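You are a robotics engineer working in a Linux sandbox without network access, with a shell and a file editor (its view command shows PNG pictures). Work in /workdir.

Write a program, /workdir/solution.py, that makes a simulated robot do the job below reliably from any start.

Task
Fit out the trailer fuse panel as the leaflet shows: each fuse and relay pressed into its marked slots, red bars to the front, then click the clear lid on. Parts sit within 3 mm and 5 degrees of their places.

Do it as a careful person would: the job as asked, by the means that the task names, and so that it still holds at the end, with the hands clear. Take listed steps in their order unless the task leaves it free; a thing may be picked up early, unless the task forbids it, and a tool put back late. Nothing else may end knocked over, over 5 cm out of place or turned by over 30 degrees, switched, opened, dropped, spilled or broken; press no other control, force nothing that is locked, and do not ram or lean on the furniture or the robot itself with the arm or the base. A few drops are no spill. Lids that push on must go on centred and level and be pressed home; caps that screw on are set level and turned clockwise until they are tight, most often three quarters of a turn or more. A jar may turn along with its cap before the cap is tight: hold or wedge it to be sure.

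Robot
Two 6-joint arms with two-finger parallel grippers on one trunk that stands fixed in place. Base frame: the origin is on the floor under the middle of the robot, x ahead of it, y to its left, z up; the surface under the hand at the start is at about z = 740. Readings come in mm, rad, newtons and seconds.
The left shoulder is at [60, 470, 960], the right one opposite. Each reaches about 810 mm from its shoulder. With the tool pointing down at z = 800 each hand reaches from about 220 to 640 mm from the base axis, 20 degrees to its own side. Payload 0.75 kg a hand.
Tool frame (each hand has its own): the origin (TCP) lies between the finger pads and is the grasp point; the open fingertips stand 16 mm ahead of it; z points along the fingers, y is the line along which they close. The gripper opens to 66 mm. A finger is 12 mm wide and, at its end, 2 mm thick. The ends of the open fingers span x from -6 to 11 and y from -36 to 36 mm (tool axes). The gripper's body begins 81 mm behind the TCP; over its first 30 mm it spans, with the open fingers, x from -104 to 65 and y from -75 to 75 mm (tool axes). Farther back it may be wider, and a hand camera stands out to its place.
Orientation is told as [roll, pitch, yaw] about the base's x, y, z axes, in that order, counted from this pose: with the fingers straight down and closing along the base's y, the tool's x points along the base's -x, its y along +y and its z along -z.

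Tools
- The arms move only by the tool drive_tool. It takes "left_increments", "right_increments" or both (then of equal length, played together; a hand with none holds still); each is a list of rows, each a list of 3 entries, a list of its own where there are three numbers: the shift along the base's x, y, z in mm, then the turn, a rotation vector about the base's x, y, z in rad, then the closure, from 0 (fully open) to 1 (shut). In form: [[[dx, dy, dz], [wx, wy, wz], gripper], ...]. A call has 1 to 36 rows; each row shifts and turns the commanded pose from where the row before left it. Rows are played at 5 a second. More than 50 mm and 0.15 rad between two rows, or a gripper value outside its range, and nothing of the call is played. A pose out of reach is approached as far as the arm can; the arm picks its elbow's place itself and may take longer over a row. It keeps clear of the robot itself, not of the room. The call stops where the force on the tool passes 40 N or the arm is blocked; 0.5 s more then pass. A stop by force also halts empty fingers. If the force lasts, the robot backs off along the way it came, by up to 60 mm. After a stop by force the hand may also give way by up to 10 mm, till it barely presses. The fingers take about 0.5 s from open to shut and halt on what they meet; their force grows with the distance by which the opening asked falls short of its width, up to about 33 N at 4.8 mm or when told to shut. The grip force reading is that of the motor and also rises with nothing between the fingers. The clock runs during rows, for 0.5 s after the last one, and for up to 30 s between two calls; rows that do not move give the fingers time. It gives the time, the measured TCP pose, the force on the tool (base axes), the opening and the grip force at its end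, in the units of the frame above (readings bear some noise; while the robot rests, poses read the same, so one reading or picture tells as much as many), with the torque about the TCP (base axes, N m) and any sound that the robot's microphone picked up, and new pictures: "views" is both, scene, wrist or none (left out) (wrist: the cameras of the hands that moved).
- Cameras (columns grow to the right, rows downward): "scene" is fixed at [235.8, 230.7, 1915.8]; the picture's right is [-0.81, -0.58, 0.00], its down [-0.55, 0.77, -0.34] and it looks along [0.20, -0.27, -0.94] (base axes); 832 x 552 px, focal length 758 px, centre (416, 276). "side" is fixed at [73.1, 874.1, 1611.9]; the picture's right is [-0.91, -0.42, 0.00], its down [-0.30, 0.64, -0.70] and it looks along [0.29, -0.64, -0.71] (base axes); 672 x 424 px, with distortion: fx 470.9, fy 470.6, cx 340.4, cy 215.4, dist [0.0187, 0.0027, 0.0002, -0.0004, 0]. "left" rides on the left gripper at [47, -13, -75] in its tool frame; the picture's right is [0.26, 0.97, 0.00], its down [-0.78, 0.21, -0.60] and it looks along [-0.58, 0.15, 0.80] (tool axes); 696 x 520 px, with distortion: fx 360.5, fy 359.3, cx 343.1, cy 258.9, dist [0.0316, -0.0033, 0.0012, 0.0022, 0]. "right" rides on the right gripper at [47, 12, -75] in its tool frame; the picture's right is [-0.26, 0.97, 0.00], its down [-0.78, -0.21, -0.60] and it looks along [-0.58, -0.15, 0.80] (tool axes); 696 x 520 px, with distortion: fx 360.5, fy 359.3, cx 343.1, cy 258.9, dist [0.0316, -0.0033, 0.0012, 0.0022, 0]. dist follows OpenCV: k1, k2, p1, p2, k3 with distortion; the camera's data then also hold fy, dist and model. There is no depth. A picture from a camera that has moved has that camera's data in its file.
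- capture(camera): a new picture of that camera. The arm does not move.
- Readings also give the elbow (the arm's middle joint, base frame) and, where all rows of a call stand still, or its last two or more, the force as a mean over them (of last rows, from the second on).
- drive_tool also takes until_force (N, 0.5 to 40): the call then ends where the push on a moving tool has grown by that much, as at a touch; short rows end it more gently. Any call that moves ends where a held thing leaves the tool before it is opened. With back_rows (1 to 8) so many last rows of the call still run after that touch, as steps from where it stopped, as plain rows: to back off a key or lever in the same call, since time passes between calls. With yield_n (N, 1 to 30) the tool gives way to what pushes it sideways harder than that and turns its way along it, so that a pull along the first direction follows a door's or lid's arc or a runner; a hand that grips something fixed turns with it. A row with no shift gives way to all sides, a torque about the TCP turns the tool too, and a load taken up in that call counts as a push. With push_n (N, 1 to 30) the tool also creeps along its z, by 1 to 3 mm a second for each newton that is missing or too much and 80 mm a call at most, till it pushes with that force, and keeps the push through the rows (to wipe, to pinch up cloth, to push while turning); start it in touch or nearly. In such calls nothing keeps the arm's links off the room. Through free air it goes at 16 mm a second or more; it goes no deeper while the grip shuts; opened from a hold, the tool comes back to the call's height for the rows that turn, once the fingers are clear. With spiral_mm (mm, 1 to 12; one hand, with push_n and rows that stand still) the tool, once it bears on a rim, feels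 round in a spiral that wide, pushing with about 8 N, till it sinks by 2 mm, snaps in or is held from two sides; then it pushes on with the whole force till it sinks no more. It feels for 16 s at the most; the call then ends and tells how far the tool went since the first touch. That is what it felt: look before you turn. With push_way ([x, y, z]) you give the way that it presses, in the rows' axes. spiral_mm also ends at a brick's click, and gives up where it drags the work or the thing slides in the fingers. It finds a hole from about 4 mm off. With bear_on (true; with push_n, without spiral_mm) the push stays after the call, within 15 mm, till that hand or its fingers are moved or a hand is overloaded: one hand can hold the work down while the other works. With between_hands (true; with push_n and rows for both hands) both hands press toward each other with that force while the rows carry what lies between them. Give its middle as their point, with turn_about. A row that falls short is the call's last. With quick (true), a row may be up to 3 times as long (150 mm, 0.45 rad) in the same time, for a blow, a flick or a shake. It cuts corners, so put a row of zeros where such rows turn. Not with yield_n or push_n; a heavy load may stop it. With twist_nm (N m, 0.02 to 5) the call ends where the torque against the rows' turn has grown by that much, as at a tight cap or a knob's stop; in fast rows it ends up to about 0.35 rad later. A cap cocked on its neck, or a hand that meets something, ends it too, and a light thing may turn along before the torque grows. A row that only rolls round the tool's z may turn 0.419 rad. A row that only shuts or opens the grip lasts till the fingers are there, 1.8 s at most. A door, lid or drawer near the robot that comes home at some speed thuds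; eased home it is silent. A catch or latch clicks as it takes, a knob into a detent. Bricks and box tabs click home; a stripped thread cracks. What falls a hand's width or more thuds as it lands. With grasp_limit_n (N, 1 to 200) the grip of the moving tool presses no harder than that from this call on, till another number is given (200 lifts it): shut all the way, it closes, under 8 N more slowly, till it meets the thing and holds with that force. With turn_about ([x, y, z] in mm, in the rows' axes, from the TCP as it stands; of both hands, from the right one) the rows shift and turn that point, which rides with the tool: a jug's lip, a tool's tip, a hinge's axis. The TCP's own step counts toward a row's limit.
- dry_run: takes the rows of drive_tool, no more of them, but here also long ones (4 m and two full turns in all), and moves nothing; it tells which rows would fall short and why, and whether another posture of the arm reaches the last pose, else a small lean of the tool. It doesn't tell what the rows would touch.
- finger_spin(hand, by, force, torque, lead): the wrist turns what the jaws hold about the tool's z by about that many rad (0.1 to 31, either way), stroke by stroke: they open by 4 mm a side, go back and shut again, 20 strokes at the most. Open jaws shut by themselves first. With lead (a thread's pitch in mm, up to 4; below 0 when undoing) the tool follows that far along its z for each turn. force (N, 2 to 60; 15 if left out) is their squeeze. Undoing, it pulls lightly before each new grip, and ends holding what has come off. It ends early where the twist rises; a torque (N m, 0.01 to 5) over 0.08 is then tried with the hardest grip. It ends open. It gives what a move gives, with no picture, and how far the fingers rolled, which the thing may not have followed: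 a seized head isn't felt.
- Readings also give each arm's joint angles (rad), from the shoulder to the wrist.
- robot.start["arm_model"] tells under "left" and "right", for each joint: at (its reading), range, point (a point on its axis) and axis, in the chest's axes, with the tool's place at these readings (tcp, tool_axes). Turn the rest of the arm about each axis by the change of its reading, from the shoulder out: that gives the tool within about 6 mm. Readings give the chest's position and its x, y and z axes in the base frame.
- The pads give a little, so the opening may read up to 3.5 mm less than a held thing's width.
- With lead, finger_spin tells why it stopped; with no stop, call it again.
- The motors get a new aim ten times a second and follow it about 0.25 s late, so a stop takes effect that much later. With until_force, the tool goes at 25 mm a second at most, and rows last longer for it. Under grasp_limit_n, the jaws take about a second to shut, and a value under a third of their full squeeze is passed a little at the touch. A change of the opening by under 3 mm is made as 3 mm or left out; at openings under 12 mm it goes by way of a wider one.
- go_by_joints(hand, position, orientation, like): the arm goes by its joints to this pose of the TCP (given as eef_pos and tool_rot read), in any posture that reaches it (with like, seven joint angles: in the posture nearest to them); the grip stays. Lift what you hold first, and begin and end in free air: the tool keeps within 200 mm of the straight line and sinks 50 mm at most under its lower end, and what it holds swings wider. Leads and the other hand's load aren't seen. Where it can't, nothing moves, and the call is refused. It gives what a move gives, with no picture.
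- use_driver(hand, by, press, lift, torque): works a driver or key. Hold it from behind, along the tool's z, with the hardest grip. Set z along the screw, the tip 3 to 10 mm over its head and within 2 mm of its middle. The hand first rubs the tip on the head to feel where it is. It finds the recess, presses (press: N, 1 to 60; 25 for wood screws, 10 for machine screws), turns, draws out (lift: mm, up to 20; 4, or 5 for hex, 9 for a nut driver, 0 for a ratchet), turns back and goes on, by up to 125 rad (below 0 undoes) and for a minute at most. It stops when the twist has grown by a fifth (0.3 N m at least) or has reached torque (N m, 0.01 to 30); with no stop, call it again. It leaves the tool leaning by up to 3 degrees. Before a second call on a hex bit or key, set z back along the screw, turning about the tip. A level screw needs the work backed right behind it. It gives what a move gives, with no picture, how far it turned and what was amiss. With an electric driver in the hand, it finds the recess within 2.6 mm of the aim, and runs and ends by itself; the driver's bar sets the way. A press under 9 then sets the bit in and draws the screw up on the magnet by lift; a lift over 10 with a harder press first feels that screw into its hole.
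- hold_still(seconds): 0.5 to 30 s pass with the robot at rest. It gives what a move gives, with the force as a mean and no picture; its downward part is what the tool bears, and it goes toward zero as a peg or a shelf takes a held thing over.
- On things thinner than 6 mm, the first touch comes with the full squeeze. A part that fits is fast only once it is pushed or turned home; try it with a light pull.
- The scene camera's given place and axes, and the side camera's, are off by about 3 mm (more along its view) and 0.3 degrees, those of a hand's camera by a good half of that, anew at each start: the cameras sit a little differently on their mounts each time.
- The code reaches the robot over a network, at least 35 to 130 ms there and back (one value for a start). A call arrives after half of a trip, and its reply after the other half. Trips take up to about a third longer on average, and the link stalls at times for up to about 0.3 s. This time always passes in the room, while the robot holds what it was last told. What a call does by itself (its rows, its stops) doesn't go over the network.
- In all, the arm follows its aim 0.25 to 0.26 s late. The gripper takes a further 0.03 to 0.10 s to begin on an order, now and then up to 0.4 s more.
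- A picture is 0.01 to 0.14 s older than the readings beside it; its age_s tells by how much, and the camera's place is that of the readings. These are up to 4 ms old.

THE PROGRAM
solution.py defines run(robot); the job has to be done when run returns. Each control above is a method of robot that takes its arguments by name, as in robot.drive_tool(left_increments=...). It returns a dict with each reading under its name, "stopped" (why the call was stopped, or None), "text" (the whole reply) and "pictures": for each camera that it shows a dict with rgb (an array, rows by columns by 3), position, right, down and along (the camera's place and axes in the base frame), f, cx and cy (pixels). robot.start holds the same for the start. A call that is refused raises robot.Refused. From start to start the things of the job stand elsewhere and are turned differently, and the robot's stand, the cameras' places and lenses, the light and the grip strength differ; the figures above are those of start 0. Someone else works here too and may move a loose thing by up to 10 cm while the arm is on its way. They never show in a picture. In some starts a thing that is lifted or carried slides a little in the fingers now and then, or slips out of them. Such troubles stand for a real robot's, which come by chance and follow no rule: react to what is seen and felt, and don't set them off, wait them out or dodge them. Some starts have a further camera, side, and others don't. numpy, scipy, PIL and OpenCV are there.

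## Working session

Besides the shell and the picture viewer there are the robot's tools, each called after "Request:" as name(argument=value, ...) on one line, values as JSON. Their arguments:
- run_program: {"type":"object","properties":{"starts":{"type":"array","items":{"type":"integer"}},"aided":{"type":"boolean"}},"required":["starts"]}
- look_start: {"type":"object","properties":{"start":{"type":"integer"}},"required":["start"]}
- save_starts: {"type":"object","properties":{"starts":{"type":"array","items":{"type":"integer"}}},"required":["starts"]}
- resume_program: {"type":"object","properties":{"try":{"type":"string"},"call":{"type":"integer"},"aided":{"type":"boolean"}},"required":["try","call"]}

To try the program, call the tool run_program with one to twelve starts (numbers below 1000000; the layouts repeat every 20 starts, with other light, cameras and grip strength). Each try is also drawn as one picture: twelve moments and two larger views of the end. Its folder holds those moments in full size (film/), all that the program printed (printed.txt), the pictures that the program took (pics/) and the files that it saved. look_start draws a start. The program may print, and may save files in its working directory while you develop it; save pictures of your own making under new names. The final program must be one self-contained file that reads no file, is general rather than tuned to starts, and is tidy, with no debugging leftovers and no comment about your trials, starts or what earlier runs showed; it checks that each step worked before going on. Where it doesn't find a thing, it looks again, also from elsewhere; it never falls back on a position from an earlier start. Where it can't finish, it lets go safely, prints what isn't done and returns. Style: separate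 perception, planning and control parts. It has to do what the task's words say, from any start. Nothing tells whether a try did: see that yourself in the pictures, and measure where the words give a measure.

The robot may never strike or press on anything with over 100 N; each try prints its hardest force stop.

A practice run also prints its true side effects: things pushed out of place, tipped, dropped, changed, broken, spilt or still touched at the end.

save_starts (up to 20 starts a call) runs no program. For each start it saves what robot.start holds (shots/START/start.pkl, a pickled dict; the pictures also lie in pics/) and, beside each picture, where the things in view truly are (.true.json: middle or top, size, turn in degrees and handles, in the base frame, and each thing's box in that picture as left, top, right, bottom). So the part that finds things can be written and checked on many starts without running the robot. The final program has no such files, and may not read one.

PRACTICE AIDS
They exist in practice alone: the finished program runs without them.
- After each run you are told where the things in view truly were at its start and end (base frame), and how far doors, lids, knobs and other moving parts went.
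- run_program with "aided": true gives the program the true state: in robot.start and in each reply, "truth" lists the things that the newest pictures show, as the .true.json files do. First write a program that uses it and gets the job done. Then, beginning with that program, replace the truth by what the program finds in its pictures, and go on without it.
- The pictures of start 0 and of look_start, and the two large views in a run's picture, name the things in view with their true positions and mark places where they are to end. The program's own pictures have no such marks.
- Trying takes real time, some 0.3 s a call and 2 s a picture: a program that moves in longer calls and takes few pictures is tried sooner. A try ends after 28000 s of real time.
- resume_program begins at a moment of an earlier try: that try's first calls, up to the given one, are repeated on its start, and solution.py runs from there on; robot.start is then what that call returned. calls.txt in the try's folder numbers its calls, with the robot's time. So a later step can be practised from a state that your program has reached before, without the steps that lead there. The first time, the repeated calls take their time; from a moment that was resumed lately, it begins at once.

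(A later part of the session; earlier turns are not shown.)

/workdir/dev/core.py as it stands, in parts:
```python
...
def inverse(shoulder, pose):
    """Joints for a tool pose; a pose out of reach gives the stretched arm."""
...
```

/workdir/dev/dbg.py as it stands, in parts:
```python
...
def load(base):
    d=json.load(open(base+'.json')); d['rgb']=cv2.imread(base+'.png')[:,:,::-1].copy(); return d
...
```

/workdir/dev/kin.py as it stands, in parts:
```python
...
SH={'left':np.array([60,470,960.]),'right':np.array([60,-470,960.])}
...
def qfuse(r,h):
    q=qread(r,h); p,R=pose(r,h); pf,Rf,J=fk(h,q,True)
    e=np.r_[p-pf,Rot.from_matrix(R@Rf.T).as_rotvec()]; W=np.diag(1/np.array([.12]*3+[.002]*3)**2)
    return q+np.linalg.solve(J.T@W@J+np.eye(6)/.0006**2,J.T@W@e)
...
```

```bash
cd /workdir; cat dev/dbg.py dev/shapefit.py dev/exp.py dev/kin.py; cat solution.py
```

```text
import sys; sys.path.insert(0,'/workdir/dev')
import json, pickle, glob, os, time
import cv2, numpy as np
import core
from core import *
from m import mont
np.set_printoptions(suppress=True,linewidth=200,precision=2)
def load(base):
    d=json.load(open(base+'.json')); d['rgb']=cv2.imread(base+'.png')[:,:,::-1].copy(); return d
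def draw(v,items,s=2.,crop=None,gam=.7,text='',pad=25):
    im=((v.rgb[:,:,::-1]/255.)**gam*255); im[v.free==0]*=np.array([1,.8,.8]); im=im.astype(np.uint8); pts=[]
    for shape,pose in items:
        e=edge_evidence(v,shape,pose,2,())
        if e is None: continue
        _,pos,w,px=e; good=((np.abs(pos)<.9)&(w>.12)).any(1); pts.append((px,good))
    if crop=='auto' and pts:
        P=np.vstack([p for p,_ in pts]); c=(P.min(0)+P.max(0))/2; r=max(np.ptp(P,axis=0))/2+pad; o=c-r; s=s/(2*r); size=(int(round(2*r*s)),)*2
    else:
        if crop=='auto': s=s/im.shape[1]
        o=np.zeros(2); size=(int(im.shape[1]*s),int(im.shape[0]*s))
    im=cv2.warpAffine(im,np.array([[s,0,-o[0]*s],[0,s,-o[1]*s]]),size,flags=cv2.INTER_CUBIC)
    for px,good in pts:
        for p,g in zip(px,good): cv2.circle(im,tuple(np.round((p-o)*s*16).astype(int).tolist()),int(16*max(.7,min(1.6,s*.5))),(0,255,0) if g else (255,0,255),-1,cv2.LINE_AA,4)
    cv2.putText(im,text,(4,16),0,.55,(0,0,0),3); cv2.putText(im,text,(4,16),0,.55,(0,255,255),1)
    return im
def show(ims,cols,f='a'): mont(ims,f'/workdir/view/{f}.png',cols)
import kin
FINGER_=np.array([(-6,0,16),(11,0,16),(-6,2,16),(11,2,16),(-26,0,-50),(26,0,-50),(-26,27,-45),(26,27,-45),(-26,0,-66),(26,0,-66),(-26,27,-66),(26,27,-66)],float)
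def mount_of(s,h):
    st=pickle.load(open(f'/workdir/shots/{s}/start.pkl','rb')); return invert(frame(*kin.pose(st,h)[::-1]))@View(st['pictures'][h]).pose
def wview(r,h,M,pose=None):
    v=View(r['pictures'][h],pose); tool=v.pose@invert(M)
    for sg in (1,-1): v.cover(place(tool,(FINGER_+[0,r[h+'_width']/2+1,0])*[1,sg,1]))
    return v
D6=np.array([1,1,1,1/DEG,1/DEG,1/DEG])
from dbg import *
from scipy.optimize import least_squares
def verts(shape): return np.vstack([np.vstack([s.corners]+[l for l,_ in s.marks]) for s in shape.solids])
def bary(shape):
    V=verts(shape); W=np.zeros((len(shape.points),len(V)))
    for n,(p,t) in enumerate(zip(shape.points,shape.along)):
        d=V-p; s=d@t; on=np.linalg.norm(d-s[:,None]*t,axis=1)<1e-4
        a=np.flatnonzero(on&(s<0)); b=np.flatnonzero(on&(s>0)); a=a[s[a].argmax()]; b=b[s[b].argmin()]
        W[n,a]=s[b]/(s[b]-s[a]); W[n,b]=1-W[n,a]
    return W
def shapefit(make,q,free,obs,rounds=4,width=1.):
    """obs: dicts view, guess, spread, pose, arg"""
    q=dict(q)
    for it in range(rounds):
        data=[]
        for o in obs:
            sh=make(o.get('arg'),q); m=align(o['view'],sh,o['guess'],o['spread'],o.get('reach',8) if it==0 else 4,start=o.get('pose')); o['pose']=m.pose; o['m']=m; o['shape']=sh; v=o['view']
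            seen=sh.visible(place(invert(m.pose),v.pose[:3,3]))&v.shows(v.project(place(m.pose,sh.points)))
            _,pos,w,px=edge_evidence(v,sh,m.pose,3,()); k=(w*np.exp(-.5*(pos/1.5)**2)).argmax(1); r=np.arange(len(k))
            al=unit(v.project(place(m.pose,sh.points[seen]+.3*sh.along[seen]))-px); ac=al[:,::-1]*(1,-1)
            data.append((bary(sh)[seen],px+ac*pos[r,k][:,None],ac,w[r,k]))
        names=list(free); n=len(names); cache={}
        def res(x):
            key=tuple(x[:n])
            if key not in cache: cache[key]=verts(make(obs[0].get('arg'),{**q,**dict(zip(names,x[:n]))}))
            V=cache[key]; R=[(x[:n]-[free[k][0] for k in names])/[free[k][1] for k in names]]
            for i,(o,(W,t,ac,w)) in enumerate(zip(obs,data)):
                T=o['pose']@from_vector(x[n+6*i:n+6*i+6]); e=((o['view'].project(place(T,W@V))-t)*ac).sum(1)
                R+=[np.sqrt(w)*e/np.sqrt(1+(e/width)**2),to_vector(invert(o['guess'])@T)/o['spread']]
            return np.concatenate(R)
        x=least_squares(res,np.r_[[q[k] for k in names],np.zeros(6*len(obs))],x_scale='jac',max_nfev=8,diff_step=None).x
        q.update(zip(names,x[:n]))
        for i,o in enumerate(obs): o['pose']=o['pose']@from_vector(x[n+6*i:n+6*i+6])
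        print({k:round(float(v),2) for k,v in q.items()},np.mean([o['m'].share for o in obs]))
    return q
import sys, pickle
sys.path.insert(0,'/workdir/dev')
from kin import *
from trk import *
np.set_printoptions(suppress=True,linewidth=200,precision=2)
def ori(yaw=0,pitch=0,roll=0): return Rot.from_euler('z',yaw,degrees=True).as_matrix()@Rot.from_euler('xy',[roll,pitch],degrees=True).as_matrix()@R0
def err(A,B): return np.r_[A[:3,3]-B[:3,3],Rot.from_matrix(A[:3,:3]@B[:3,:3].T).as_rotvec()]
def add(A,e): return frame(Rot.from_rotvec(e[3:]).as_matrix()@A[:3,:3],A[:3,3]+e[:3])
LOG=[]
class Arm:
    def __init__(s,robot,h,offs=np.zeros(6)):
        s.robot,s.h,s.offs=robot,h,np.array(offs,float); s.r=robot.start; s.cmd=s.read(); s.g=0. if s.r[h+'_width']>60 else 1.
    def read(s): return frame(*pose(s.r,s.h)[::-1])
    def true(s): return frame(*fk(s.h,qfuse(s.r,s.h)+s.offs)[::-1])
    def toread(s,T): return frame(*fk(s.h,ik(s.h,T[:3,3],T[:3,:3])-s.offs)[::-1])
    def path(s,poses,views='none',tag='',**kw):
        rows=[]
        for T in poses:
            e=err(T,s.cmd); rows.append([list(e[:3]),list(e[3:]),s.g]); s.cmd=T
        s.r=r=s.robot.drive_tool(**{s.h+'_increments':rows},views=views,**kw)
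        if r['stopped']: print(tag,'STOP',r['stopped'])
        LOG.append((tag,s.h,s.cmd,dict(r))); return r
    def line(s,T,step=30,extra=0,**kw):
        e=err(T,s.cmd); n=int(max(1,np.ceil(np.linalg.norm(e[:3])/step),np.ceil(np.linalg.norm(e[3:])/0.12)))
        return s.path([add(s.cmd,e*k/n) for k in range(1,n+1)]+[T]*extra,**kw)
    def go(s,T,**kw): return s.line(s.toread(T),**kw)
    def settle(s,T,tol=.4,n=14):
        G=s.toread(T)
        for i in range(n):
            e=err(G,s.read())
            if np.linalg.norm(e[:2])<tol and abs(e[2])<2*tol and np.linalg.norm(e[3:])<.012: break
            s.line(add(s.cmd,e*[.8,.8,1,.7,.7,.7]),tag='settle')
        print('settle',i,err(G,s.read())*[1,1,1,1e3,1e3,1e3])
    def grip(s,g,**kw): s.g=g; return s.path([s.cmd]*4,**kw)
    def show(s,tag):
        r=s.r; print(tag,s.true()[:3,3],'F',r[s.h+'_ft_force'],'w',r[s.h+'_width'],r[s.h+'_gripper_force'],[l for l in r['text'].split('\n') if not l.startswith(('left','right','chest','t:'))])
def truth(r,name): return [(t['centre'],t.get('yaw',t.get('turn'))) for t in r.get('truth',[]) if name in t['name']]
def dump(): pickle.dump(LOG,open('log.pkl','wb'))
import numpy as np
from scipy.spatial.transform import Rotation as Rot
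R0=np.diag([-1.,1,-1])
SH={'left':np.array([60,470,960.]),'right':np.array([60,-470,960.])}
A,U,Fo,TL=59.55,300.,300.,199.75
def rz(a): c,s=np.cos(a),np.sin(a); return np.array([[c,-s,0],[s,c,0],[0,0,1.]])
def ry(a): c,s=np.cos(a),np.sin(a); return np.array([[c,0,s],[0,1,0],[-s,0,c]])
def fk(h,q,jac=False):
    R1=rz(q[0]); R2=R1@ry(q[1]); e=SH[h]+R2@[A,0,U]; R3=R2@ry(q[2]); w=e+R3@[0,0,Fo]; R4=R3@rz(q[3]); R5=R4@ry(q[4]); R6=R5@rz(q[5]); p=w+R6@[0,0,TL]
    if not jac: return p,R6
    ax=[R1[:,2],R1[:,1],R1[:,1],R3[:,2],R4[:,1],R5[:,2]]; pt=[SH[h],SH[h],e,w,w,w]
    return p,R6,np.array([np.r_[np.cross(a,p-o),a] for a,o in zip(ax,pt)]).T
def ik(h,p,R):
    w=p-TL*R[:,2]-SH[h]; q0=np.arctan2(w[1],w[0]); r=np.hypot(w[0],w[1]); L=np.hypot(A,U); al=np.arctan2(A,U); D=np.hypot(r,w[2])
    c=(D*D-L*L-Fo*Fo)/(2*L*Fo)
    if abs(c)>1: return None
    b=np.arccos(c); q1=np.arctan2(r,w[2])-np.arctan2(Fo*np.sin(b),L+Fo*c)-al; q2=b+al
    M=(rz(q0)@ry(q1+q2)).T@R
    q4=np.arccos(np.clip(M[2,2],-1,1)); q3=np.arctan2(M[1,2],M[0,2]); q5=np.arctan2(M[2,1],-M[2,0])
    return np.array([q0,q1,q2,q3,q4,q5])
def pose(r,h): return np.array(r[h+'_eef_pos'],float), Rot.from_euler('xyz',r[h+'_tool_rot']).as_matrix()@R0
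def qread(r,h):
    q=np.array(r[h+'_joint angles'])[[0,1,3,4,5,6]]
    return q*([-1,1,1,-1,1,-1] if h=='left' else 1)
def qfuse(r,h):
    q=qread(r,h); p,R=pose(r,h); pf,Rf,J=fk(h,q,True)
    e=np.r_[p-pf,Rot.from_matrix(R@Rf.T).as_rotvec()]; W=np.diag(1/np.array([.12]*3+[.002]*3)**2)
    return q+np.linalg.solve(J.T@W@J+np.eye(6)/.0006**2,J.T@W@e)
def plot(series,f,size=(500,330),cols=3):
    import cv2
    ims=[]
    for name,curves in series:
        im=np.full((size[1],size[0],3),255,np.uint8); X=np.concatenate([c[0] for c in curves]); Y=np.concatenate([c[1] for c in curves])
        for k,(x,y) in enumerate(curves):
            P=np.c_[40+(np.array(x)-X.min())/max(np.ptp(X),1e-9)*(size[0]-50),size[1]-25-(np.array(y)-Y.min())/max(np.ptp(Y),1e-9)*(size[1]-50)].astype(np.int32)
            c=[(200,0,0),(0,0,220),(0,150,0),(0,150,200)][k%4]; cv2.polylines(im,[P],False,c,1,cv2.LINE_AA)
            for p in P: cv2.circle(im,tuple(p.tolist()),2,c,-1)
        cv2.putText(im,f'{name} x {X.min():.1f}..{X.max():.1f} y {Y.min():.1f}..{Y.max():.1f}',(5,15),0,.5,(0,0,0),1); ims.append(im)
    from m import mont
    mont(ims,f,cols)
import sys
sys.path.insert(0,'/workdir/dev')
from exp import *
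import core
def run(robot):
    try: main(robot)
    finally: dump()
def main(robot):
    A={h:Arm(robot,h) for h in ('left','right')}
    park={'left':frame(ori(-30,0),[300,400,1000]),'right':frame(ori(30,0),[300,-400,1000])}
    for h in A: A[h].line(park[h])
    rng=np.random.default_rng(1)
    for h,sg in (('left',-1),('right',1)):
        a=A[h]; V=[]
        while len(V)<4:
            yaw=rng.choice([0,sg*90]); lean=rng.uniform(10,35)
            T=core.hand_pose([rng.uniform(400,480),rng.uniform(-90,60),840],yaw*core.DEG,lean*core.DEG)
            q=core.inverse(SH[h],T)
            if q[1]<1.12 and q[2]>.6 and q[4]>.35 and abs(q[5])<2.8 and abs(q[3])<1.5: V.append((yaw,T))
        V.sort(key=lambda v:v[0])
        for y,T in V:
            rad=core.unit((T[:3,3]-200*T[:3,2]-SH[h])*[1,1,0]); tan=np.cross([0,0,1],rad); B=np.array([rad,tan,[0,0,1]])
            print(h,y,core.inverse(SH[h],T))
            for var,lead in (('in',(5,5,14)),('out',(-5,5,14)),('in2',(8,-5,10))):
                L=np.array(lead)@B
                a.line(add(T,np.r_[2.5*L,0,0,0])); e=err(T,a.read()); 
                a.line(add(a.cmd,np.r_[e[:3]+1.5*L,e[3:]]),extra=1)
                out=[]
                for i in range(14):
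                    e=err(T,a.read()); c=B@e[:3]; out.append(c)
                    step=np.where(c*np.array(lead)<0,c*.5,0)
                    if i and (np.abs(step)<.12).all(): break
                    a.line(add(a.cmd,np.r_[step@B,0,0,0]),tag=var)
                out=np.array(out); print('  ',var,i,'rot',e[3:]*1e3,' | '.join('%.1f %.1f %.1f'%tuple(c) for c in out))
        a.line(add(T,[0,0,60,0,0,0])); a.line(park[h])
```

View /workdir/start0/pics/000_scene.png

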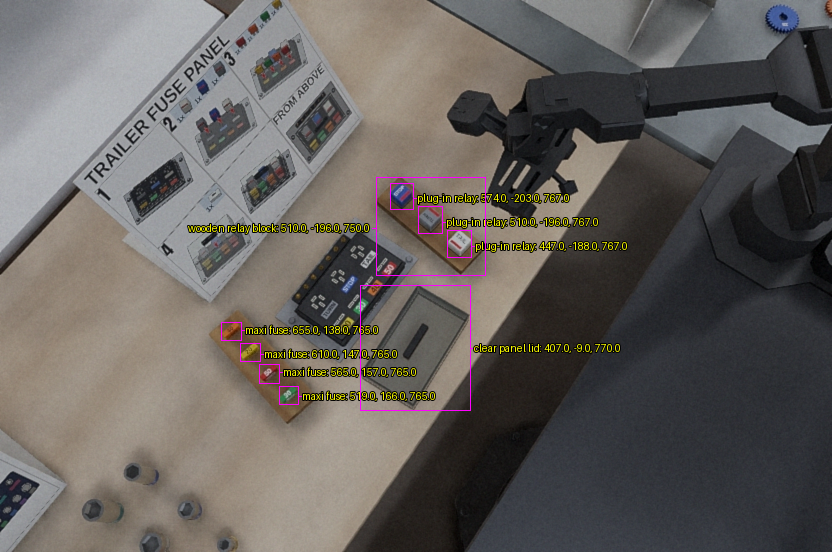

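```bash
cd /workdir; cat dev/m.py; cat dev/t17.py; cat dev/t18.py; cat shots/3/pics/000_scene.true.json | head -60; ls runs/003_start3/pics | head -100 | tr '\n' ' '
```

```text
import sys, cv2, numpy as np, os
def mont(files,out,cols=2,scale=1.0,crop=None):
    ims=[]
    for f in files:
        im=cv2.imread(f) if isinstance(f,str) else f.copy()
        if crop: im=im[crop[1]:crop[3],crop[0]:crop[2]]
        if scale!=1: im=cv2.resize(im,None,fx=scale,fy=scale,interpolation=cv2.INTER_CUBIC if scale>1 else cv2.INTER_AREA)
        im=im.copy()
        if isinstance(f,str): cv2.putText(im,os.path.basename(f)[:-4],(5,18),0,.6,(255,0,255),2)
        ims.append(im)
    H=max(i.shape[0] for i in ims); W=max(i.shape[1] for i in ims)
    ims=[cv2.copyMakeBorder(i,0,H-i.shape[0],0,W-i.shape[1],cv2.BORDER_CONSTANT) for i in ims]
    while len(ims)%cols: ims.append(np.zeros_like(ims[0]))
    cv2.imwrite(out,np.vstack([np.hstack(ims[i:i+cols]) for i in range(0,len(ims),cols)]))
if __name__=='__main__':
    d,cols,scale=sys.argv[1],int(sys.argv[2]),float(sys.argv[3])
    crop=[int(v) for v in os.environ['CROP'].split(',')] if 'CROP' in os.environ else None
    mont([f'{d}/{n}.png' for n in sys.argv[4:]],os.environ.get('OUT','/workdir/view/a.png'),cols,scale,crop)
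from dbg import *
from scipy.optimize import least_squares
D=pickle.load(open('dev/cal.pkl','rb'))
def grav(q):
    T,J=forward(np.zeros(3),q); c=J[:3]+np.cross(J[3:].T,-100*T[:3,2]).T
    g=-c[2]; return g/np.array([1,500,300,100,100,1])
for mode in ('off','off+grav','off+play','off+grav+play','off+gain'):
  print(mode)
  for s,c in ((3,(450,-30)),(16,(400,20)),(14,(500,-180))):
    obs=D[s]
    def res(x,raw=False):
        P=shift(c[0]+x[0],c[1]+x[1],770+x[3])@turn(Z,-90*DEG+x[2]); R=[]
        for h,q,lag,CP,cov,M in obs:
            y=x[4:34] if h=='left' else x[34:]
            qq=q+y[:6]
            if 'grav' in mode: qq=qq+y[12:18]*grav(q)
            if 'play' in mode: qq=qq+y[18:24]*np.tanh((lag-np.mean([o[2] for o in obs if o[0]==h],0))/.004)
            if 'gain' in mode: qq=qq+y[24:30]*q
            e=to_vector(invert(P)@forward(kin.SH[h],qq)[0]@M@from_vector(y[6:12])@CP)
            R.append(e*D6 if raw else np.linalg.solve(np.linalg.cholesky(cov*.3+np.diag([.3]*3+[.002]*3)**2),e))
        if raw: return np.array(R)
        sg=np.r_[[.04]*6,1.2,1.2,2,[.004]*3,[.03]*6,[.01]*6,[.02]*6]
        return np.r_[np.ravel(R),x/np.r_[5,5,.01,1,sg,sg]]
    x=least_squares(res,np.zeros(64),x_scale='jac').x; R=res(x,True)
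    print(s,'panel',x[:4]*[1,1,57,1],'rms',R.std(0),'max',np.abs(R).max(0))
    for y in (x[4:34],x[34:]): print('    ',np.round(y[:6]*1e3),y[6:12]*D6,*[np.round(y[a:a+6]*1e3) for a in (12,18,24) if np.abs(y[a:a+6]).max()>1e-5])
from shapefit import *
CAL={'right':(np.array([14,0,2,-44,5,2])*1e-3,np.r_[2.18,.06,2.4,np.array([-.14,.03,-.06])*DEG]),'left':(np.array([-15,0,-5,22,-1,32])*1e-3,np.r_[1.33,.15,2.76,np.array([.02,.16,.09])*DEG])}
def cv(f):
    d=load(f); h=f.split('_')[-1]; M=mount_of(3,h); v=View(d); tool=v.pose@invert(M); q=inverse(kin.SH[h],tool)
    return View(d,forward(kin.SH[h],q+CAL[h][0])[0]@M@from_vector(CAL[h][1]))
def at(x,y,z,yaw): return shift(x-2,y-2,z+.6)@turn(Z,yaw*DEG)
if __name__=='__main__':
    B,G,Wh=RELAYS['STOP'][1],RELAYS['TURN'][1],RELAYS['TAIL'][1]
    S=at(503,-225,760,-103); T=at(440,-211,760,-13)
    L=[('007','002',B,S),('007','021',B,S),('003','021',B,S),('003','020',B,S),('003','019',B,S),('003','019',G,T),('003','018',G,T),('003','020',G,T),('009','059',B,at(484,-37,781,-80)),('009','057',B,at(483,-34,781,-89)),('007','048',B,at(477,-28,793,-90)),('009','053',B,at(477,-27,781,-90))]
    obs=[dict(view=cv(f'runs/{a}_start3/pics/{b}_right'),guess=g,spread=np.array([2,2,.7,.01,.01,.03]),arg=c,reach=12) for a,b,c,g in L]
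    q=dict(w=28, b=1.2, h=26, z=2.6, rw=28, rh=3, bx=23, by=5, y=-9.6)
    q=shapefit(relay_shape,q,{k:(v,1.) for k,v in q.items()},obs,6)
    for o in obs: print(to_vector(invert(o['guess'])@o['pose'])*D6)
    show([draw(o['view'],[(o['shape'],o['pose'])],480,'auto',.6,pad=12) for o in obs],4)
{"time_s": 0.0, "things": [{"name": "plug-in relay", "centre": [440.0, -211.0, 767.0], "size": [28.0, 28.0, 37.0], "yaw": -13.0, "tilt": 0, "foot_top_z": [749.0, 786.0], "box": [325, 142, 350, 169]}, {"name": "plug-in relay", "centre": [503.0, -225.0, 767.0], "size": [28.0, 28.0, 37.0], "yaw": -103.0, "tilt": 0, "foot_top_z": [749.0, 786.0], "box": [279, 151, 305, 178]}, {"name": "plug-in relay", "centre": [378.0, -197.0, 767.0], "size": [28.0, 28.0, 37.0], "yaw": 167.0, "tilt": 0, "foot_top_z": [749.0, 786.0], "box": [370, 133, 394, 160]}, {"name": "maxi fuse", "centre": [466.0, 222.0, 765.0], "size": [29.0, 9.0, 34.0], "yaw": -61.0, "tilt": 0, "foot_top_z": [747.0, 782.0], "box": [440, 441, 461, 460]}, {"name": "maxi fuse", "centre": [385.0, 178.0, 765.0], "size": [29.0, 9.0, 34.0], "yaw": -61.0, "tilt": 0, "foot_top_z": [747.0, 782.0], "box": [480, 385, 502, 403]}, {"name": "maxi fuse", "centre": [507.0, 244.0, 765.0], "size": [29.0, 9.0, 34.0], "yaw": -61.0, "tilt": 0, "foot_top_z": [747.0, 782.0], "box": [419, 469, 440, 489]}, {"name": "maxi fuse", "centre": [426.0, 200.0, 765.0], "size": [29.0, 9.0, 34.0], "yaw": -61.0, "tilt": 0, "foot_top_z": [747.0, 782.0], "box": [460, 413, 481, 432]}, {"name": "clear panel lid", "centre": [297.0, 2.0, 770.0], "size": [168.0, 96.0, 60.0], "yaw": -99.0, "tilt": 0, "foot_top_z": [740.0, 800.0], "box": [443, 183, 529, 319]}, {"name": "wooden fuse block", "centre": [446.0, 211.0, 750.0], "size": [60.0, 190.0, 20.0], "yaw": -61.0, "tilt": 0,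 "foot_top_z": [740.0, 760.0], "box": [400, 371, 518, 506]}, {"name": "banded short socket", "centre": [360.0, 385.0, 759.0], "size": [23.0, 23.0, 38.0], "yaw": -61.0, "tilt": 0, "foot_top_z": [740.0, 778.0], "box": [561, 517, 584, 540]}, {"name": "wooden relay block", "centre": [440.0, -211.0, 750.0], "size": [60.0, 190.0, 20.0], "yaw": -103.0, "tilt": 0, "foot_top_z": [740.0, 760.0], "box": [269, 125, 408, 194]}, {"name": "banded short socket", "centre": [435.0, 380.0, 759.0], "size": [25.0, 25.0, 38.0], "yaw": -77.0, "tilt": 0, "foot_top_z": [740.0, 778.0], "box": [509, 536, 532, 552]}, {"name": "banded deep socket", "centre": [520.0, 380.0, 778.0], "size": [25.0, 25.0, 77.0], "yaw": -109.0, "tilt": 0, "foot_top_z": [740.0, 817.0]}, {"name": "banded short socket", "centre": [370.0, 450.0, 759.0], "size": [23.0, 23.0, 38.0], "yaw": -135.0, "tilt": 0, "foot_top_z": [740.0, 778.0]}, {"name": "banded short socket", "centre": [445.0, 445.0, 759.0], "size": [32.0, 32.0, 38.0], "yaw": -93.0, "tilt": 0, "foot_top_z": [740.0, 778.0]}, {"name": "fuse panel leaflet", "centre": [682.0, -89.0, 873.0], "size": [420.0, 193.0, 265.0], "yaw": -83.0, "tilt": 0, "foot_top_z": [740.0, 1005.0], "box": [8, 146, 352, 490]}]}000_left.json 000_left.png 000_right.json 000_right.png 000_scene.json 000_scene.png 000_side.json 000_side.png 003_right.json 003_right.png 005_right.json 005_right.png 006_right.json 006_right.png 007_right.json 007_right.png 008_right.json 008_right.png 010_right.json 010_right.png 011_right.json 011_right.png 012_right.json 012_right.png 013_right.json 013_right.png 015_right.json 015_right.png 016_right.json 016_right.png 016_scene.json 016_scene.png 017_right.json 017_right.png 017_scene.json 017_scene.png 018_right.json 018_right.png 018_scene.json 018_scene.png 019_right.json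 019_right.png 020_right.json 020_right.png 021_right.json 021_right.png 024_right.json 024_right.png 025_right.json 025_right.png 025_scene.json 025_scene.png 026_right.json 026_right.png 057_left.json 057_left.png 059_left.json 059_left.png 060_left.json 060_left.png 060_scene.json 060_scene.png 061_left.json 061_left.png 063_left.json 063_left.png 063_scene.json 063_scene.png 064_left.json 064_left.png 
```

```bash
cd /workdir; python3 dev/m.py runs/003_start3/pics 3 0.9 057_left 059_left 061_left 024_right 025_right 026_right 019_right 021_right 012_right
```

```text
(no output)
```

View /workdir/view/a.png

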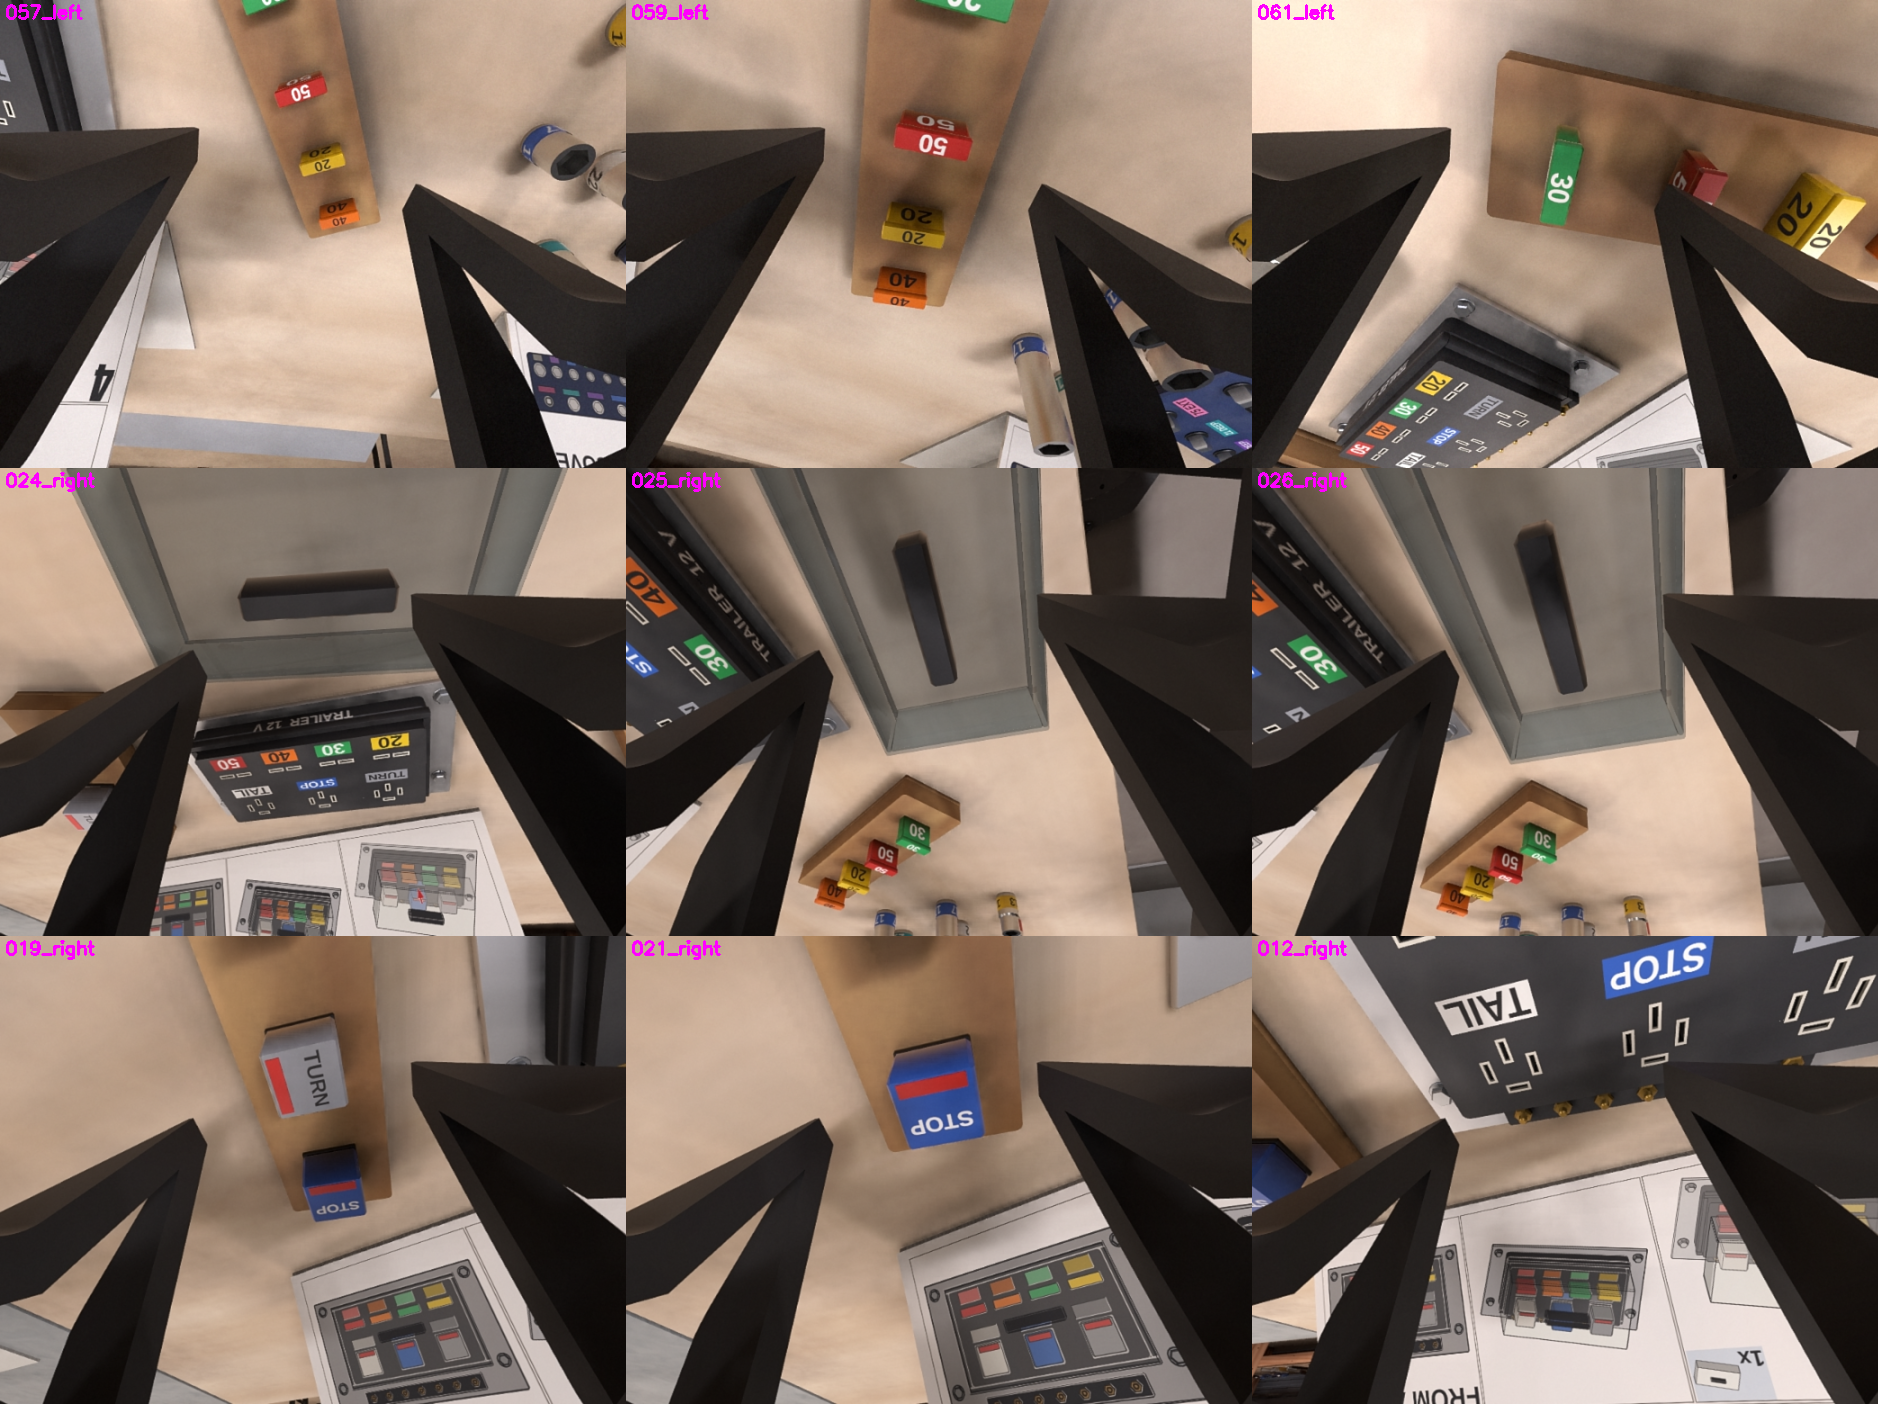

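```bash
cd /workdir; cat > dev/t19.py <<'E'
from dbg import *
import sys
L=pickle.load(open(sys.argv[1],'rb'))
prev=None
for i,(tag,h,cmd,r) in enumerate(L[int(sys.argv[2]):int(sys.argv[3])]):
    qa=inverse(kin.SH[h],cmd); q=kin.qfuse(r,h); p=np.array(r[h+'_eef_pos'])
    if prev is not None: print('%3d %-5s'%(i,tag),'dcmd',np.round((qa-prev[0])*1e3,1),'dq',np.round((q-prev[1])*1e3,1),'lag',np.round((qa-q)*1e3,0))
    prev=qa,q
E
cd dev; python3 t19.py ../runs/011_start3/log.pkl 1 62
```

```text
  1       dcmd [-1047.4  1101.3 -1076.   -246.9  -231.7  1130.2] dq [-1020.1  1101.5 -1056.5  -281.7  -230.3  1155.8] lag [-11.  -5.   3.  18. -33.  -8.]
  2       dcmd [-20.   -9.4  59.1  15.8 -84.9  -4.6] dq [-17.1   4.3  38.4   5.2 -78.4   3. ] lag [-14. -19.  23.  29. -40. -16.]
  3 in    dcmd [ -7.1  -8.6  50.7  -4.1 -42.5   3.7] dq [ -6.    0.1  48.8  -0.3 -40.1   4. ] lag [-15. -28.  25.  25. -42. -16.]
  4 in    dcmd [ -4.6  -5.3  19.   -0.9 -14.4  -1.2] dq [ -6.2  -1.9  24.4   0.2 -17.6   0.1] lag [-13. -31.  20.  24. -39. -18.]
  5 in    dcmd [-1.7 -1.9  3.6  0.2 -2.  -1.4] dq [-0.3 -0.3  3.6  0.1 -3.7  0. ] lag [-15. -33.  20.  24. -37. -19.]
  6 in    dcmd [-1.7 -1.3  2.3  0.3 -1.4 -1.5] dq [-2.3 -1.2  1.3  0.1 -0.1 -0. ] lag [-14. -33.  21.  24. -38. -21.]
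  7 in    dcmd [-0.5 -0.8  1.4  0.  -0.7 -0.3] dq [-0.4 -0.   2.3 -0.2 -2.8  0. ] lag [-14. -33.  20.  25. -36. -21.]
  8 in    dcmd [-0.3 -0.4  0.7  0.  -0.4 -0.2] dq [-0.2 -1.4  1.4 -0.   0.1 -0. ] lag [-14. -32.  19.  25. -37. -21.]
  9       dcmd [ 37.  -69.9  42.2 -22.3  67.6  29.8] dq [ 34.2 -67.7  38.8 -19.1  60.7  24.1] lag [-11. -35.  23.  22. -30. -15.]
 10       dcmd [-21.3   1.8   6.3  22.9 -50.1 -21.8] dq [-18.2  -2.7  12.1  14.5 -40.7 -10.1] lag [-14. -30.  17.  30. -39. -27.]
 11 out   dcmd [ -7.6  32.2 -21.3   0.4 -12.2  -5.3] dq [ -8.2   8.2  -9.8   2.7 -13.3  -7.1] lag [-14.  -6.   5.  28. -38. -25.]
 12 out   dcmd [ -3.8  24.3  -9.4  -1.3 -15.3  -0. ] dq [ -4.6  18.   -0.6   3.9 -18.1  -1.9] lag [-13.   0.  -3.  22. -36. -24.]
 13 out   dcmd [ -2.4  15.6 -10.1  -0.2  -5.9  -1.1] dq [ -3.6  16.6 -12.9  -0.2  -5.1  -2. ] lag [-12.  -1.  -1.  22. -36. -23.]
 14 out   dcmd [-0.6  7.  -3.1 -0.5 -3.9  0.5] dq [-0.5  8.5 -6.6 -0.1 -1.5  0. ] lag [-12.  -2.   3.  22. -39. -22.]
 15 out   dcmd [-0.3  3.1 -0.6 -0.3 -2.6  0.4] dq [ 0.   3.1  0.  -0.1 -3.  -0.1] lag [-12.  -2.   2.  22. -38. -22.]
 16 out   dcmd [-0.4  1.6 -0.7 -0.  -1.  -0.2] dq [-0.   1.9 -1.1  0.  -0.1  0. ] lag [-13.  -3.   3.  22. -39. -22.]
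 17 out   dcmd [-0.4  0.8 -0.5  0.1 -0.4 -0.3] dq [-0.7  1.4 -2.7  0.3 -0.4  0.1] lag [-12.  -3.   5.  21. -39. -22.]
 18 out   dcmd [-0.1  0.5  0.3 -0.1 -0.8  0.1] dq [-0.1  2.9 -3.4  0.  -0.2 -0. ] lag [-12.  -6.   9.  21. -40. -22.]
 19       dcmd [ -10.1   53.5 -185.9    0.4  163.1  -45.1] dq [  -9.    50.4 -177.7    0.1  150.4  -49. ] lag [-13.  -3.   0.  22. -27. -18.]
 20       dcmd [ -4.6 -24.2  76.   14.1 -75.8   4. ] dq [ -2.3   1.2  42.3  13.9 -55.3  -1. ] lag [-16. -28.  34.  22. -48. -13.]
 21 in2   dcmd [  5.8 -22.6  60.4  -6.7 -35.6  16.3] dq [ -0.4 -15.7  69.4  -2.3 -39.6  14.9] lag [ -9. -35.  25.  17. -44. -12.]
 22 in2   dcmd [ 5.8 -9.1 17.1 -2.7 -6.5  8.5] dq [  0.5 -10.5  20.6  -3.8  -8.1   9. ] lag [ -4. -33.  22.  19. -42. -12.]
 23 in2   dcmd [ 6.  -3.2  6.  -2.  -1.4  7.3] dq [ 5.1 -3.1  3.7 -0.6  0.2  4.1] lag [ -3. -34.  24.  17. -44.  -9.]
 24 in2   dcmd [ 3.3 -2.2  4.1 -1.1 -1.1  4.1] dq [ 3.  -2.5  5.3 -2.1 -2.4  5. ] lag [ -3. -33.  23.  18. -42. -10.]
 25 in2   dcmd [ 1.9 -1.1  2.  -0.6 -0.5  2.4] dq [ 1.2 -2.9  3.9 -0.3 -1.2  2.9] lag [ -2. -31.  21.  18. -42. -11.]
 26 in2   dcmd [ 1.3 -0.   0.  -0.4  0.3  1.5] dq [ 1.7 -0.7  1.3 -0.  -0.2  0.2] lag [ -2. -31.  20.  17. -41.  -9.]
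 27 in2   dcmd [ 0.4 -0.   0.  -0.1  0.1  0.5] dq [ 0.1 -0.2  0.1  0.   0.2  0. ] lag [ -2. -31.  19.  17. -41.  -9.]
 28 in2   dcmd [ 0.3 -0.   0.  -0.1  0.1  0.4] dq [ 0.2 -0.8  0.5  0.1 -0.1  0. ] lag [ -2. -30.  19.  17. -41.  -9.]
 29       dcmd [ -234.1  -121.1   224.5   882.6   -92.4 -2259.7] dq [ -232.1  -167.6   276.4   899.   -148.3 -2255.1] lag [ -4.  17. -33.   1.  15. -13.]
 30       dcmd [-13.6  22.8   7.4  23.2 -15.8 -56. ] dq [-12.8  13.9   2.1  28.9 -16.1 -58.9] lag [ -5.  26. -28.  -5.  15. -10.]
 31 in    dcmd [ -8.6   7.7  39.1  25.4 -31.5 -46.1] dq [ -7.4  11.2  36.7  27.3 -31.3 -49.1] lag [ -6.  22. -25.  -7.  15.  -7.]
 32 in    dcmd [ -5.3   3.   19.3  12.9 -14.  -23.7] dq [ -4.8   2.7  17.2  12.1 -11.5 -22.8] lag [ -6.  22. -23.  -6.  12.  -8.]
 33 in    dcmd [ -2.9   2.4   9.6   7.2  -7.5 -13.1] dq [ -3.    2.   11.3   8.7  -9.2 -13.1] lag [ -6.  23. -25.  -7.  14.  -8.]
 34 in    dcmd [-1.4  1.1  4.6  3.4 -3.5 -6.3] dq [-1.1  1.6  2.8  3.3 -3.8 -5.9] lag [ -7.  22. -23.  -7.  14.  -8.]
 35 in    dcmd [-0.9  0.1  3.8  2.4 -2.4 -4.2] dq [-3.2  3.8  0.4  1.9  0.3 -5. ] lag [ -4.  19. -20.  -7.  12.  -8.]
 36 in    dcmd [-0.  -1.3  2.4  0.7 -0.9 -1. ] dq [-0.2 -0.1  6.6  3.2 -1.4 -6.9] lag [ -4.  17. -24.  -9.  12.  -2.]
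 37       dcmd [  34.1 -112.2   51.8  -44.4   26.3  102.7] dq [ 24.2 -87.1  39.  -47.1  28.8  95.9] lag [  6.  -8. -11.  -7.  10.   5.]
 38       dcmd [ -4.8  29.4 -25.    5.6  -2.3 -21.4] dq [  0.3   7.2 -10.4   3.9   0.4 -14. ] lag [  1.  15. -26.  -5.   7.  -2.]
 39 out   dcmd [-10.8  39.8 -19.5  12.4  -9.7 -26.8] dq [ -7.1  38.6 -14.4  14.1  -9.8 -27.9] lag [ -3.  16. -31.  -7.   7.  -1.]
 40 out   dcmd [ -7.5  22.4 -15.9   4.3  -0.8 -12.2] dq [ -8.2  22.  -16.8   4.7  -0.5 -12. ] lag [ -2.  16. -30.  -7.   7.  -1.]
 41 out   dcmd [-3.4 11.  -6.7  2.7 -1.4 -6.7] dq [ -3.2  13.4 -11.1   1.9   0.2  -5.1] lag [ -3.  14. -25.  -6.   5.  -3.]
 42 out   dcmd [-1.9  4.4 -1.2  2.  -1.4 -4.4] dq [-0.7  3.7 -0.4  1.6 -1.9 -5.8] lag [ -4.  14. -26.  -6.   6.  -2.]
 43 out   dcmd [-1.6  2.7 -1.1  1.  -0.3 -2.7] dq [-2.1  3.  -2.9 -0.1  0.1 -1.1] lag [ -3.  14. -24.  -5.   5.  -3.]
 44 out   dcmd [-0.5  1.2  0.3  0.9 -0.9 -1.7] dq [-0.2 -0.  -0.3  0.  -0.2  0. ] lag [ -4.  15. -24.  -4.   5.  -5.]
 45 out   dcmd [-0.4  1.2  0.4  1.  -1.  -1.7] dq [-0.3  0.9 -1.   1.5  0.1 -0.1] lag [ -4.  16. -22.  -4.   3.  -7.]
 46 out   dcmd [-0.4  1.2  0.3  0.9 -0.9 -1.6] dq [-0.2  0.2 -0.1  2.  -2.1 -5. ] lag [ -4.  17. -22.  -6.   5.  -3.]
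 47 out   dcmd [-0.3  1.3  0.4  1.  -1.1 -1.6] dq [-1.2  1.7 -0.5  2.4 -1.1 -5.9] lag [ -3.  16. -21.  -7.   5.   1.]
 48 out   dcmd [ 0.   0.8  0.2  0.6 -0.8 -0.9] dq [ 0.  -0.1  0.5  0.8 -1.6 -0.1] lag [ -3.  17. -21.  -7.   6.   0.]
 49 out   dcmd [ 0.   0.8  0.2  0.6 -0.8 -0.9] dq [-0.1  1.6  0.2 -0.1 -1.7 -0.1] lag [ -3.  16. -21.  -7.   6.  -1.]
 50       dcmd [ -20.1   -0.5 -105.6  -55.9   94.9   82.1] dq [-22.1   0.2 -91.3 -50.2  86.6  70. ] lag [ -1.  16. -36. -12.  15.  11.]
 51       dcmd [  8.8   5.5  20.7   8.8 -27.4 -14.9] dq [  1.9   1.5   5.1   0.3 -21.5   0.1] lag [  6.  20. -20.  -4.   9.  -4.]
 52 in2   dcmd [ 12.   -7.5  54.5  23.1 -43.3 -27.4] dq [ 11.4   0.9  51.   17.  -39.5 -21. ] lag [  7.  11. -16.   2.   5. -10.]
 53 in2   dcmd [  6.9  -5.2  22.5   9.1 -17.1  -8.5] dq [  7.2  -0.3  27.8  12.  -21.1 -12. ] lag [  6.   6. -22.  -1.   9.  -7.]
 54 in2   dcmd [ 3.3 -3.2  6.   1.4 -4.   0.5] dq [ 1.6 -0.3  3.   0.4 -1.4 -0. ] lag [  8.   4. -19.   0.   6.  -6.]
 55 in2   dcmd [ 2.5 -2.2  4.1  0.9 -2.9  0.5] dq [ 3.1 -0.4  0.5 -0.3 -1.7  0. ] lag [  7.   2. -15.   2.   5.  -6.]
 56 in2   dcmd [ 1.  -1.8  3.5  0.9 -1.8 -0.5] dq [ 0.4  0.2  2.8  2.  -2.2 -0.1] lag [  8.  -0. -14.   1.   6.  -6.]
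 57 in2   dcmd [ 0.8 -1.2  2.3  0.6 -1.3 -0.2] dq [ 3.4 -0.6  0.7  0.  -1.3  0. ] lag [  6.  -1. -13.   1.   6.  -6.]
 58 in2   dcmd [ 0.  -0.6  1.2  0.3 -0.4 -0.5] dq [ 0.   0.1  0.4 -0.1  0.2 -0. ] lag [  6.  -2. -12.   2.   5.  -7.]
 59       dcmd [  20.5   79.9 -328.4 -301.5  250.7  301.2] dq [  25.2   56.1 -297.5 -292.9  237.2  295. ] lag [  1.  22. -43.  -7.  19.  -1.]
 60       dcmd [ -8.5  20.6   8.1   4.7 -22.5 -30.8] dq [ -0.4  24.4  -5.4   0.  -18.1 -21. ] lag [ -7.  18. -29.  -2.  14. -10.]
```

```bash
cd /workdir; python3 - <<'E'
import pickle,numpy as np,json
for s in range(20):
    st=pickle.load(open(f'shots/{s}/start.pkl','rb'))
    print(s,st['chest position'],st['left_eef_pos'],st['right_eef_pos'],st['left_width'],list(st['pictures']),[ (k,v['rgb'].shape[:2],round(v['f'])) for k,v in st['pictures'].items()][:3])
print([k for k in st]); print({k:v for k,v in st['pictures']['left'].items() if k!='rgb'})
print(st['arm_model']['left'])
E
cat runs/011_start3/calls.txt | head -5; ls runs/011_start3
```

```text
0 [-0.1, 0.1, 960.1] [334.9, 707.4, 1063.7] [363.5, -205.2, 1016.6] 66.0 ['scene', 'right', 'left', 'side'] [('scene', (552, 832), 758), ('right', (520, 696), 360), ('left', (520, 696), 360)]
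1 [0.0, -0.1, 960.0] [347.5, 59.5, 955.6] [380.8, -350.2, 1042.7] 65.9 ['scene', 'right', 'left', 'side'] [('scene', (552, 832), 654), ('right', (520, 696), 360), ('left', (520, 696), 360)]
2 [0.2, -0.0, 959.8] [282.5, 61.2, 1057.2] [352.0, -224.9, 1072.0] 66.0 ['scene', 'right', 'left', 'side'] [('scene', (552, 832), 525), ('right', (520, 696), 360), ('left', (520, 696), 360)]
3 [0.0, 0.0, 959.8] [333.1, 118.0, 1012.0] [264.6, -115.1, 1073.8] 65.9 ['scene', 'right', 'left', 'side'] [('scene', (552, 832), 719), ('right', (520, 696), 360), ('left', (520, 696), 360)]
4 [0.1, 0.0, 959.9] [269.6, 104.6, 1069.1] [326.1, -134.2, 995.6] 66.0 ['scene', 'right', 'left', 'side'] [('scene', (552, 832), 758), ('right', (520, 696), 360), ('left', (520, 696), 360)]
5 [-0.0, 0.1, 960.0] [286.8, -23.5, 954.3] [345.8, -415.8, 1056.9] 65.9 ['scene', 'right', 'left', 'side'] [('scene', (552, 832), 665), ('right', (520, 696), 360), ('left', (520, 696), 360)]
6 [0.0, -0.0, 960.0] [326.2, 136.5, 988.9] [357.3, -217.1, 1036.9] 66.0 ['scene', 'right', 'left', 'side'] [('scene', (552, 832), 758), ('right', (520, 696), 360), ('left', (520, 696), 360)]
7 [0.1, -0.1, 960.0] [274.6, 91.7, 1061.6] [370.6, -192.0, 1021.5] 66.0 ['scene', 'right', 'left', 'side'] [('scene', (552, 832), 519), ('right', (520, 696), 360), ('left', (520, 696), 360)]
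8 [-0.1, 0.1, 960.0] [350.9, 35.3, 998.9] [344.1, -238.3, 1081.4] 65.9 ['scene', 'right', 'left', 'side'] [('scene', (552, 832), 606), ('right', (520, 696), 360), ('left', (520, 696), 360)]
9 [-0.0, -0.0, 959.9] [377.6, 177.4, 1004.2] [325.8, -135.2, 1050.0] 66.0 ['scene', 'right', 'left', 'side'] [('scene', (552, 832), 758), ('right', (520, 696), 360), ('left', (520, 696), 360)]
10 [0.0, 0.1, 960.2] [343.2, 85.2, 981.8] [367.1, -311.4, 1072.1] 66.0 ['scene', 'right', 'left', 'side'] [('scene', (552, 832), 695), ('right', (520, 696), 360), ('left', (520, 696), 360)]
11 [0.1, 0.1, 959.8] [348.3, 52.2, 955.4] [366.6, -360.4, 1022.8] 65.9 ['scene', 'right', 'left', 'side'] [('scene', (552, 832), 758), ('right', (520, 696), 360), ('left', (520, 696), 360)]
12 [0.1, 0.1, 959.9] [281.2, 69.4, 1078.4] [373.6, -184.8, 1016.3] 66.0 ['scene', 'right', 'left', 'side'] [('scene', (552, 832), 584), ('right', (520, 696), 360), ('left', (520, 696), 360)]
13 [0.1, -0.1, 960.0] [351.9, 18.2, 954.0] [497.8, -469.7, 944.3] 66.0 ['scene', 'right', 'left', 'side'] [('scene', (552, 832), 646), ('right', (520, 696), 360), ('left', (520, 696), 360)]
14 [-0.1, 0.2, 959.9] [349.7, 39.3, 954.6] [302.9, -289.1, 1088.3] 66.0 ['scene', 'right', 'left', 'side'] [('scene', (552, 832), 586), ('right', (520, 696), 360), ('left', (520, 696), 360)]
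15 [-0.0, -0.0, 959.9] [330.8, 124.1, 1012.4] [348.4, -231.2, 1042.5] 65.9 ['scene', 'right', 'left', 'side'] [('scene', (552, 832), 536), ('right', (520, 696), 360), ('left', (520, 696), 360)]
16 [0.1, -0.1, 960.0] [270.3, 104.3, 1064.8] [263.4, -117.8, 1064.0] 65.9 ['scene', 'right', 'left', 'side'] [('scene', (552, 832), 604), ('right', (520, 696), 360), ('left', (520, 696), 360)]
17 [-0.0, 0.0, 960.0] [348.0, 62.1, 1012.5] [366.7, -199.2, 999.7] 66.0 ['scene', 'right', 'left', 'side'] [('scene', (552, 832), 758), ('right', (520, 696), 360), ('left', (520, 696), 360)]
18 [-0.0, -0.0, 960.1] [334.8, 113.3, 1008.4] [267.2, -110.1, 1067.0] 65.9 ['scene', 'right', 'left', 'side'] [('scene', (552, 832), 642), ('right', (520, 696), 360), ('left', (520, 696), 360)]
19 [0.1, -0.0, 959.8] [336.6, 107.1, 1024.4] [263.4, -119.9, 1069.1] 66.0 ['scene', 'right', 'left', 'side'] [('scene', (552, 832), 631), ('right', (520, 696), 360), ('left', (520, 696), 360)]
['stopped', 'text', 't', 'left_eef_pos', 'left_tool_rot', 'left_ft_force', 'left_torque', 'left_width', 'left_gripper_force', 'left_joint angles', 'left_elbow', 'right_eef_pos', 'right_tool_rot', 'right_ft_force', 'right_torque', 'right_width', 'right_gripper_force', 'right_joint angles', 'right_elbow', 'chest position', 'chest axes', 'pictures', 'arm_model']
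{'position': array([ 289.9,   93.3, 1100.3]), 'right': array([-0.2536,  0.9672,  0.0191]), 'down': array([0.7842, 0.194 , 0.5895]), 'along': array([ 0.5664,  0.1644, -0.8075]), 'f': 360.5, 'cx': 343.1, 'cy': 258.9, 'fy': 359.3, 'dist': array([ 0.0316, -0.0033,  0.0012,  0.0022,  0.    ]), 'model': 'radial', 'age_s': 0.115}
{'at': [0.91909, 0.35849, 0.0, 1.19869, 0.00105, 1.60797, 0.91595], 'range': [[-3.05433, 3.05433], [-1.81514, 1.22173], [0.0, 0.0], [0.03491, 3.10669], [-3.05433, 3.05433], [-1.8326, 2.19911], [-3.05433, 3.05433]], 'point': [[60.0, 470.0, -48.0], [60.0, 470.0, 0.0], [60.0, 470.0, 0.0], [157.7, 342.0, 260.0], [279.0, 183.0, 262.8], [339.6, 103.5, 264.2], [338.0, 105.4, 159.4]], 'axis': [[0.0, 0.0, -1.0], [0.795, 0.6066, 0.0], [0.0, 0.0, 0.0], [0.795, 0.6066, 0.0], [-0.6065, 0.7949, -0.0137], [0.795, 0.6066, -0.001], [0.0151, -0.0181, 0.9997]], 'slides': [False, False, False, False, False, False, False], 'tcp': [336.7, 107.1, 64.5], 'tool_axes': [[-0.9999, 0.0021, 0.0143], [0.0024, 0.9998, 0.0181], [-0.0143, 0.0181, -0.9997]]}
1 2.6 s drive_tool
2 5.2 s drive_tool
3 8.6 s drive_tool
4 9.6 s drive_tool
5 10.3 s drive_tool
calls.txt
film
film.png
log.pkl
pics
printed.txt
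solution.py
```

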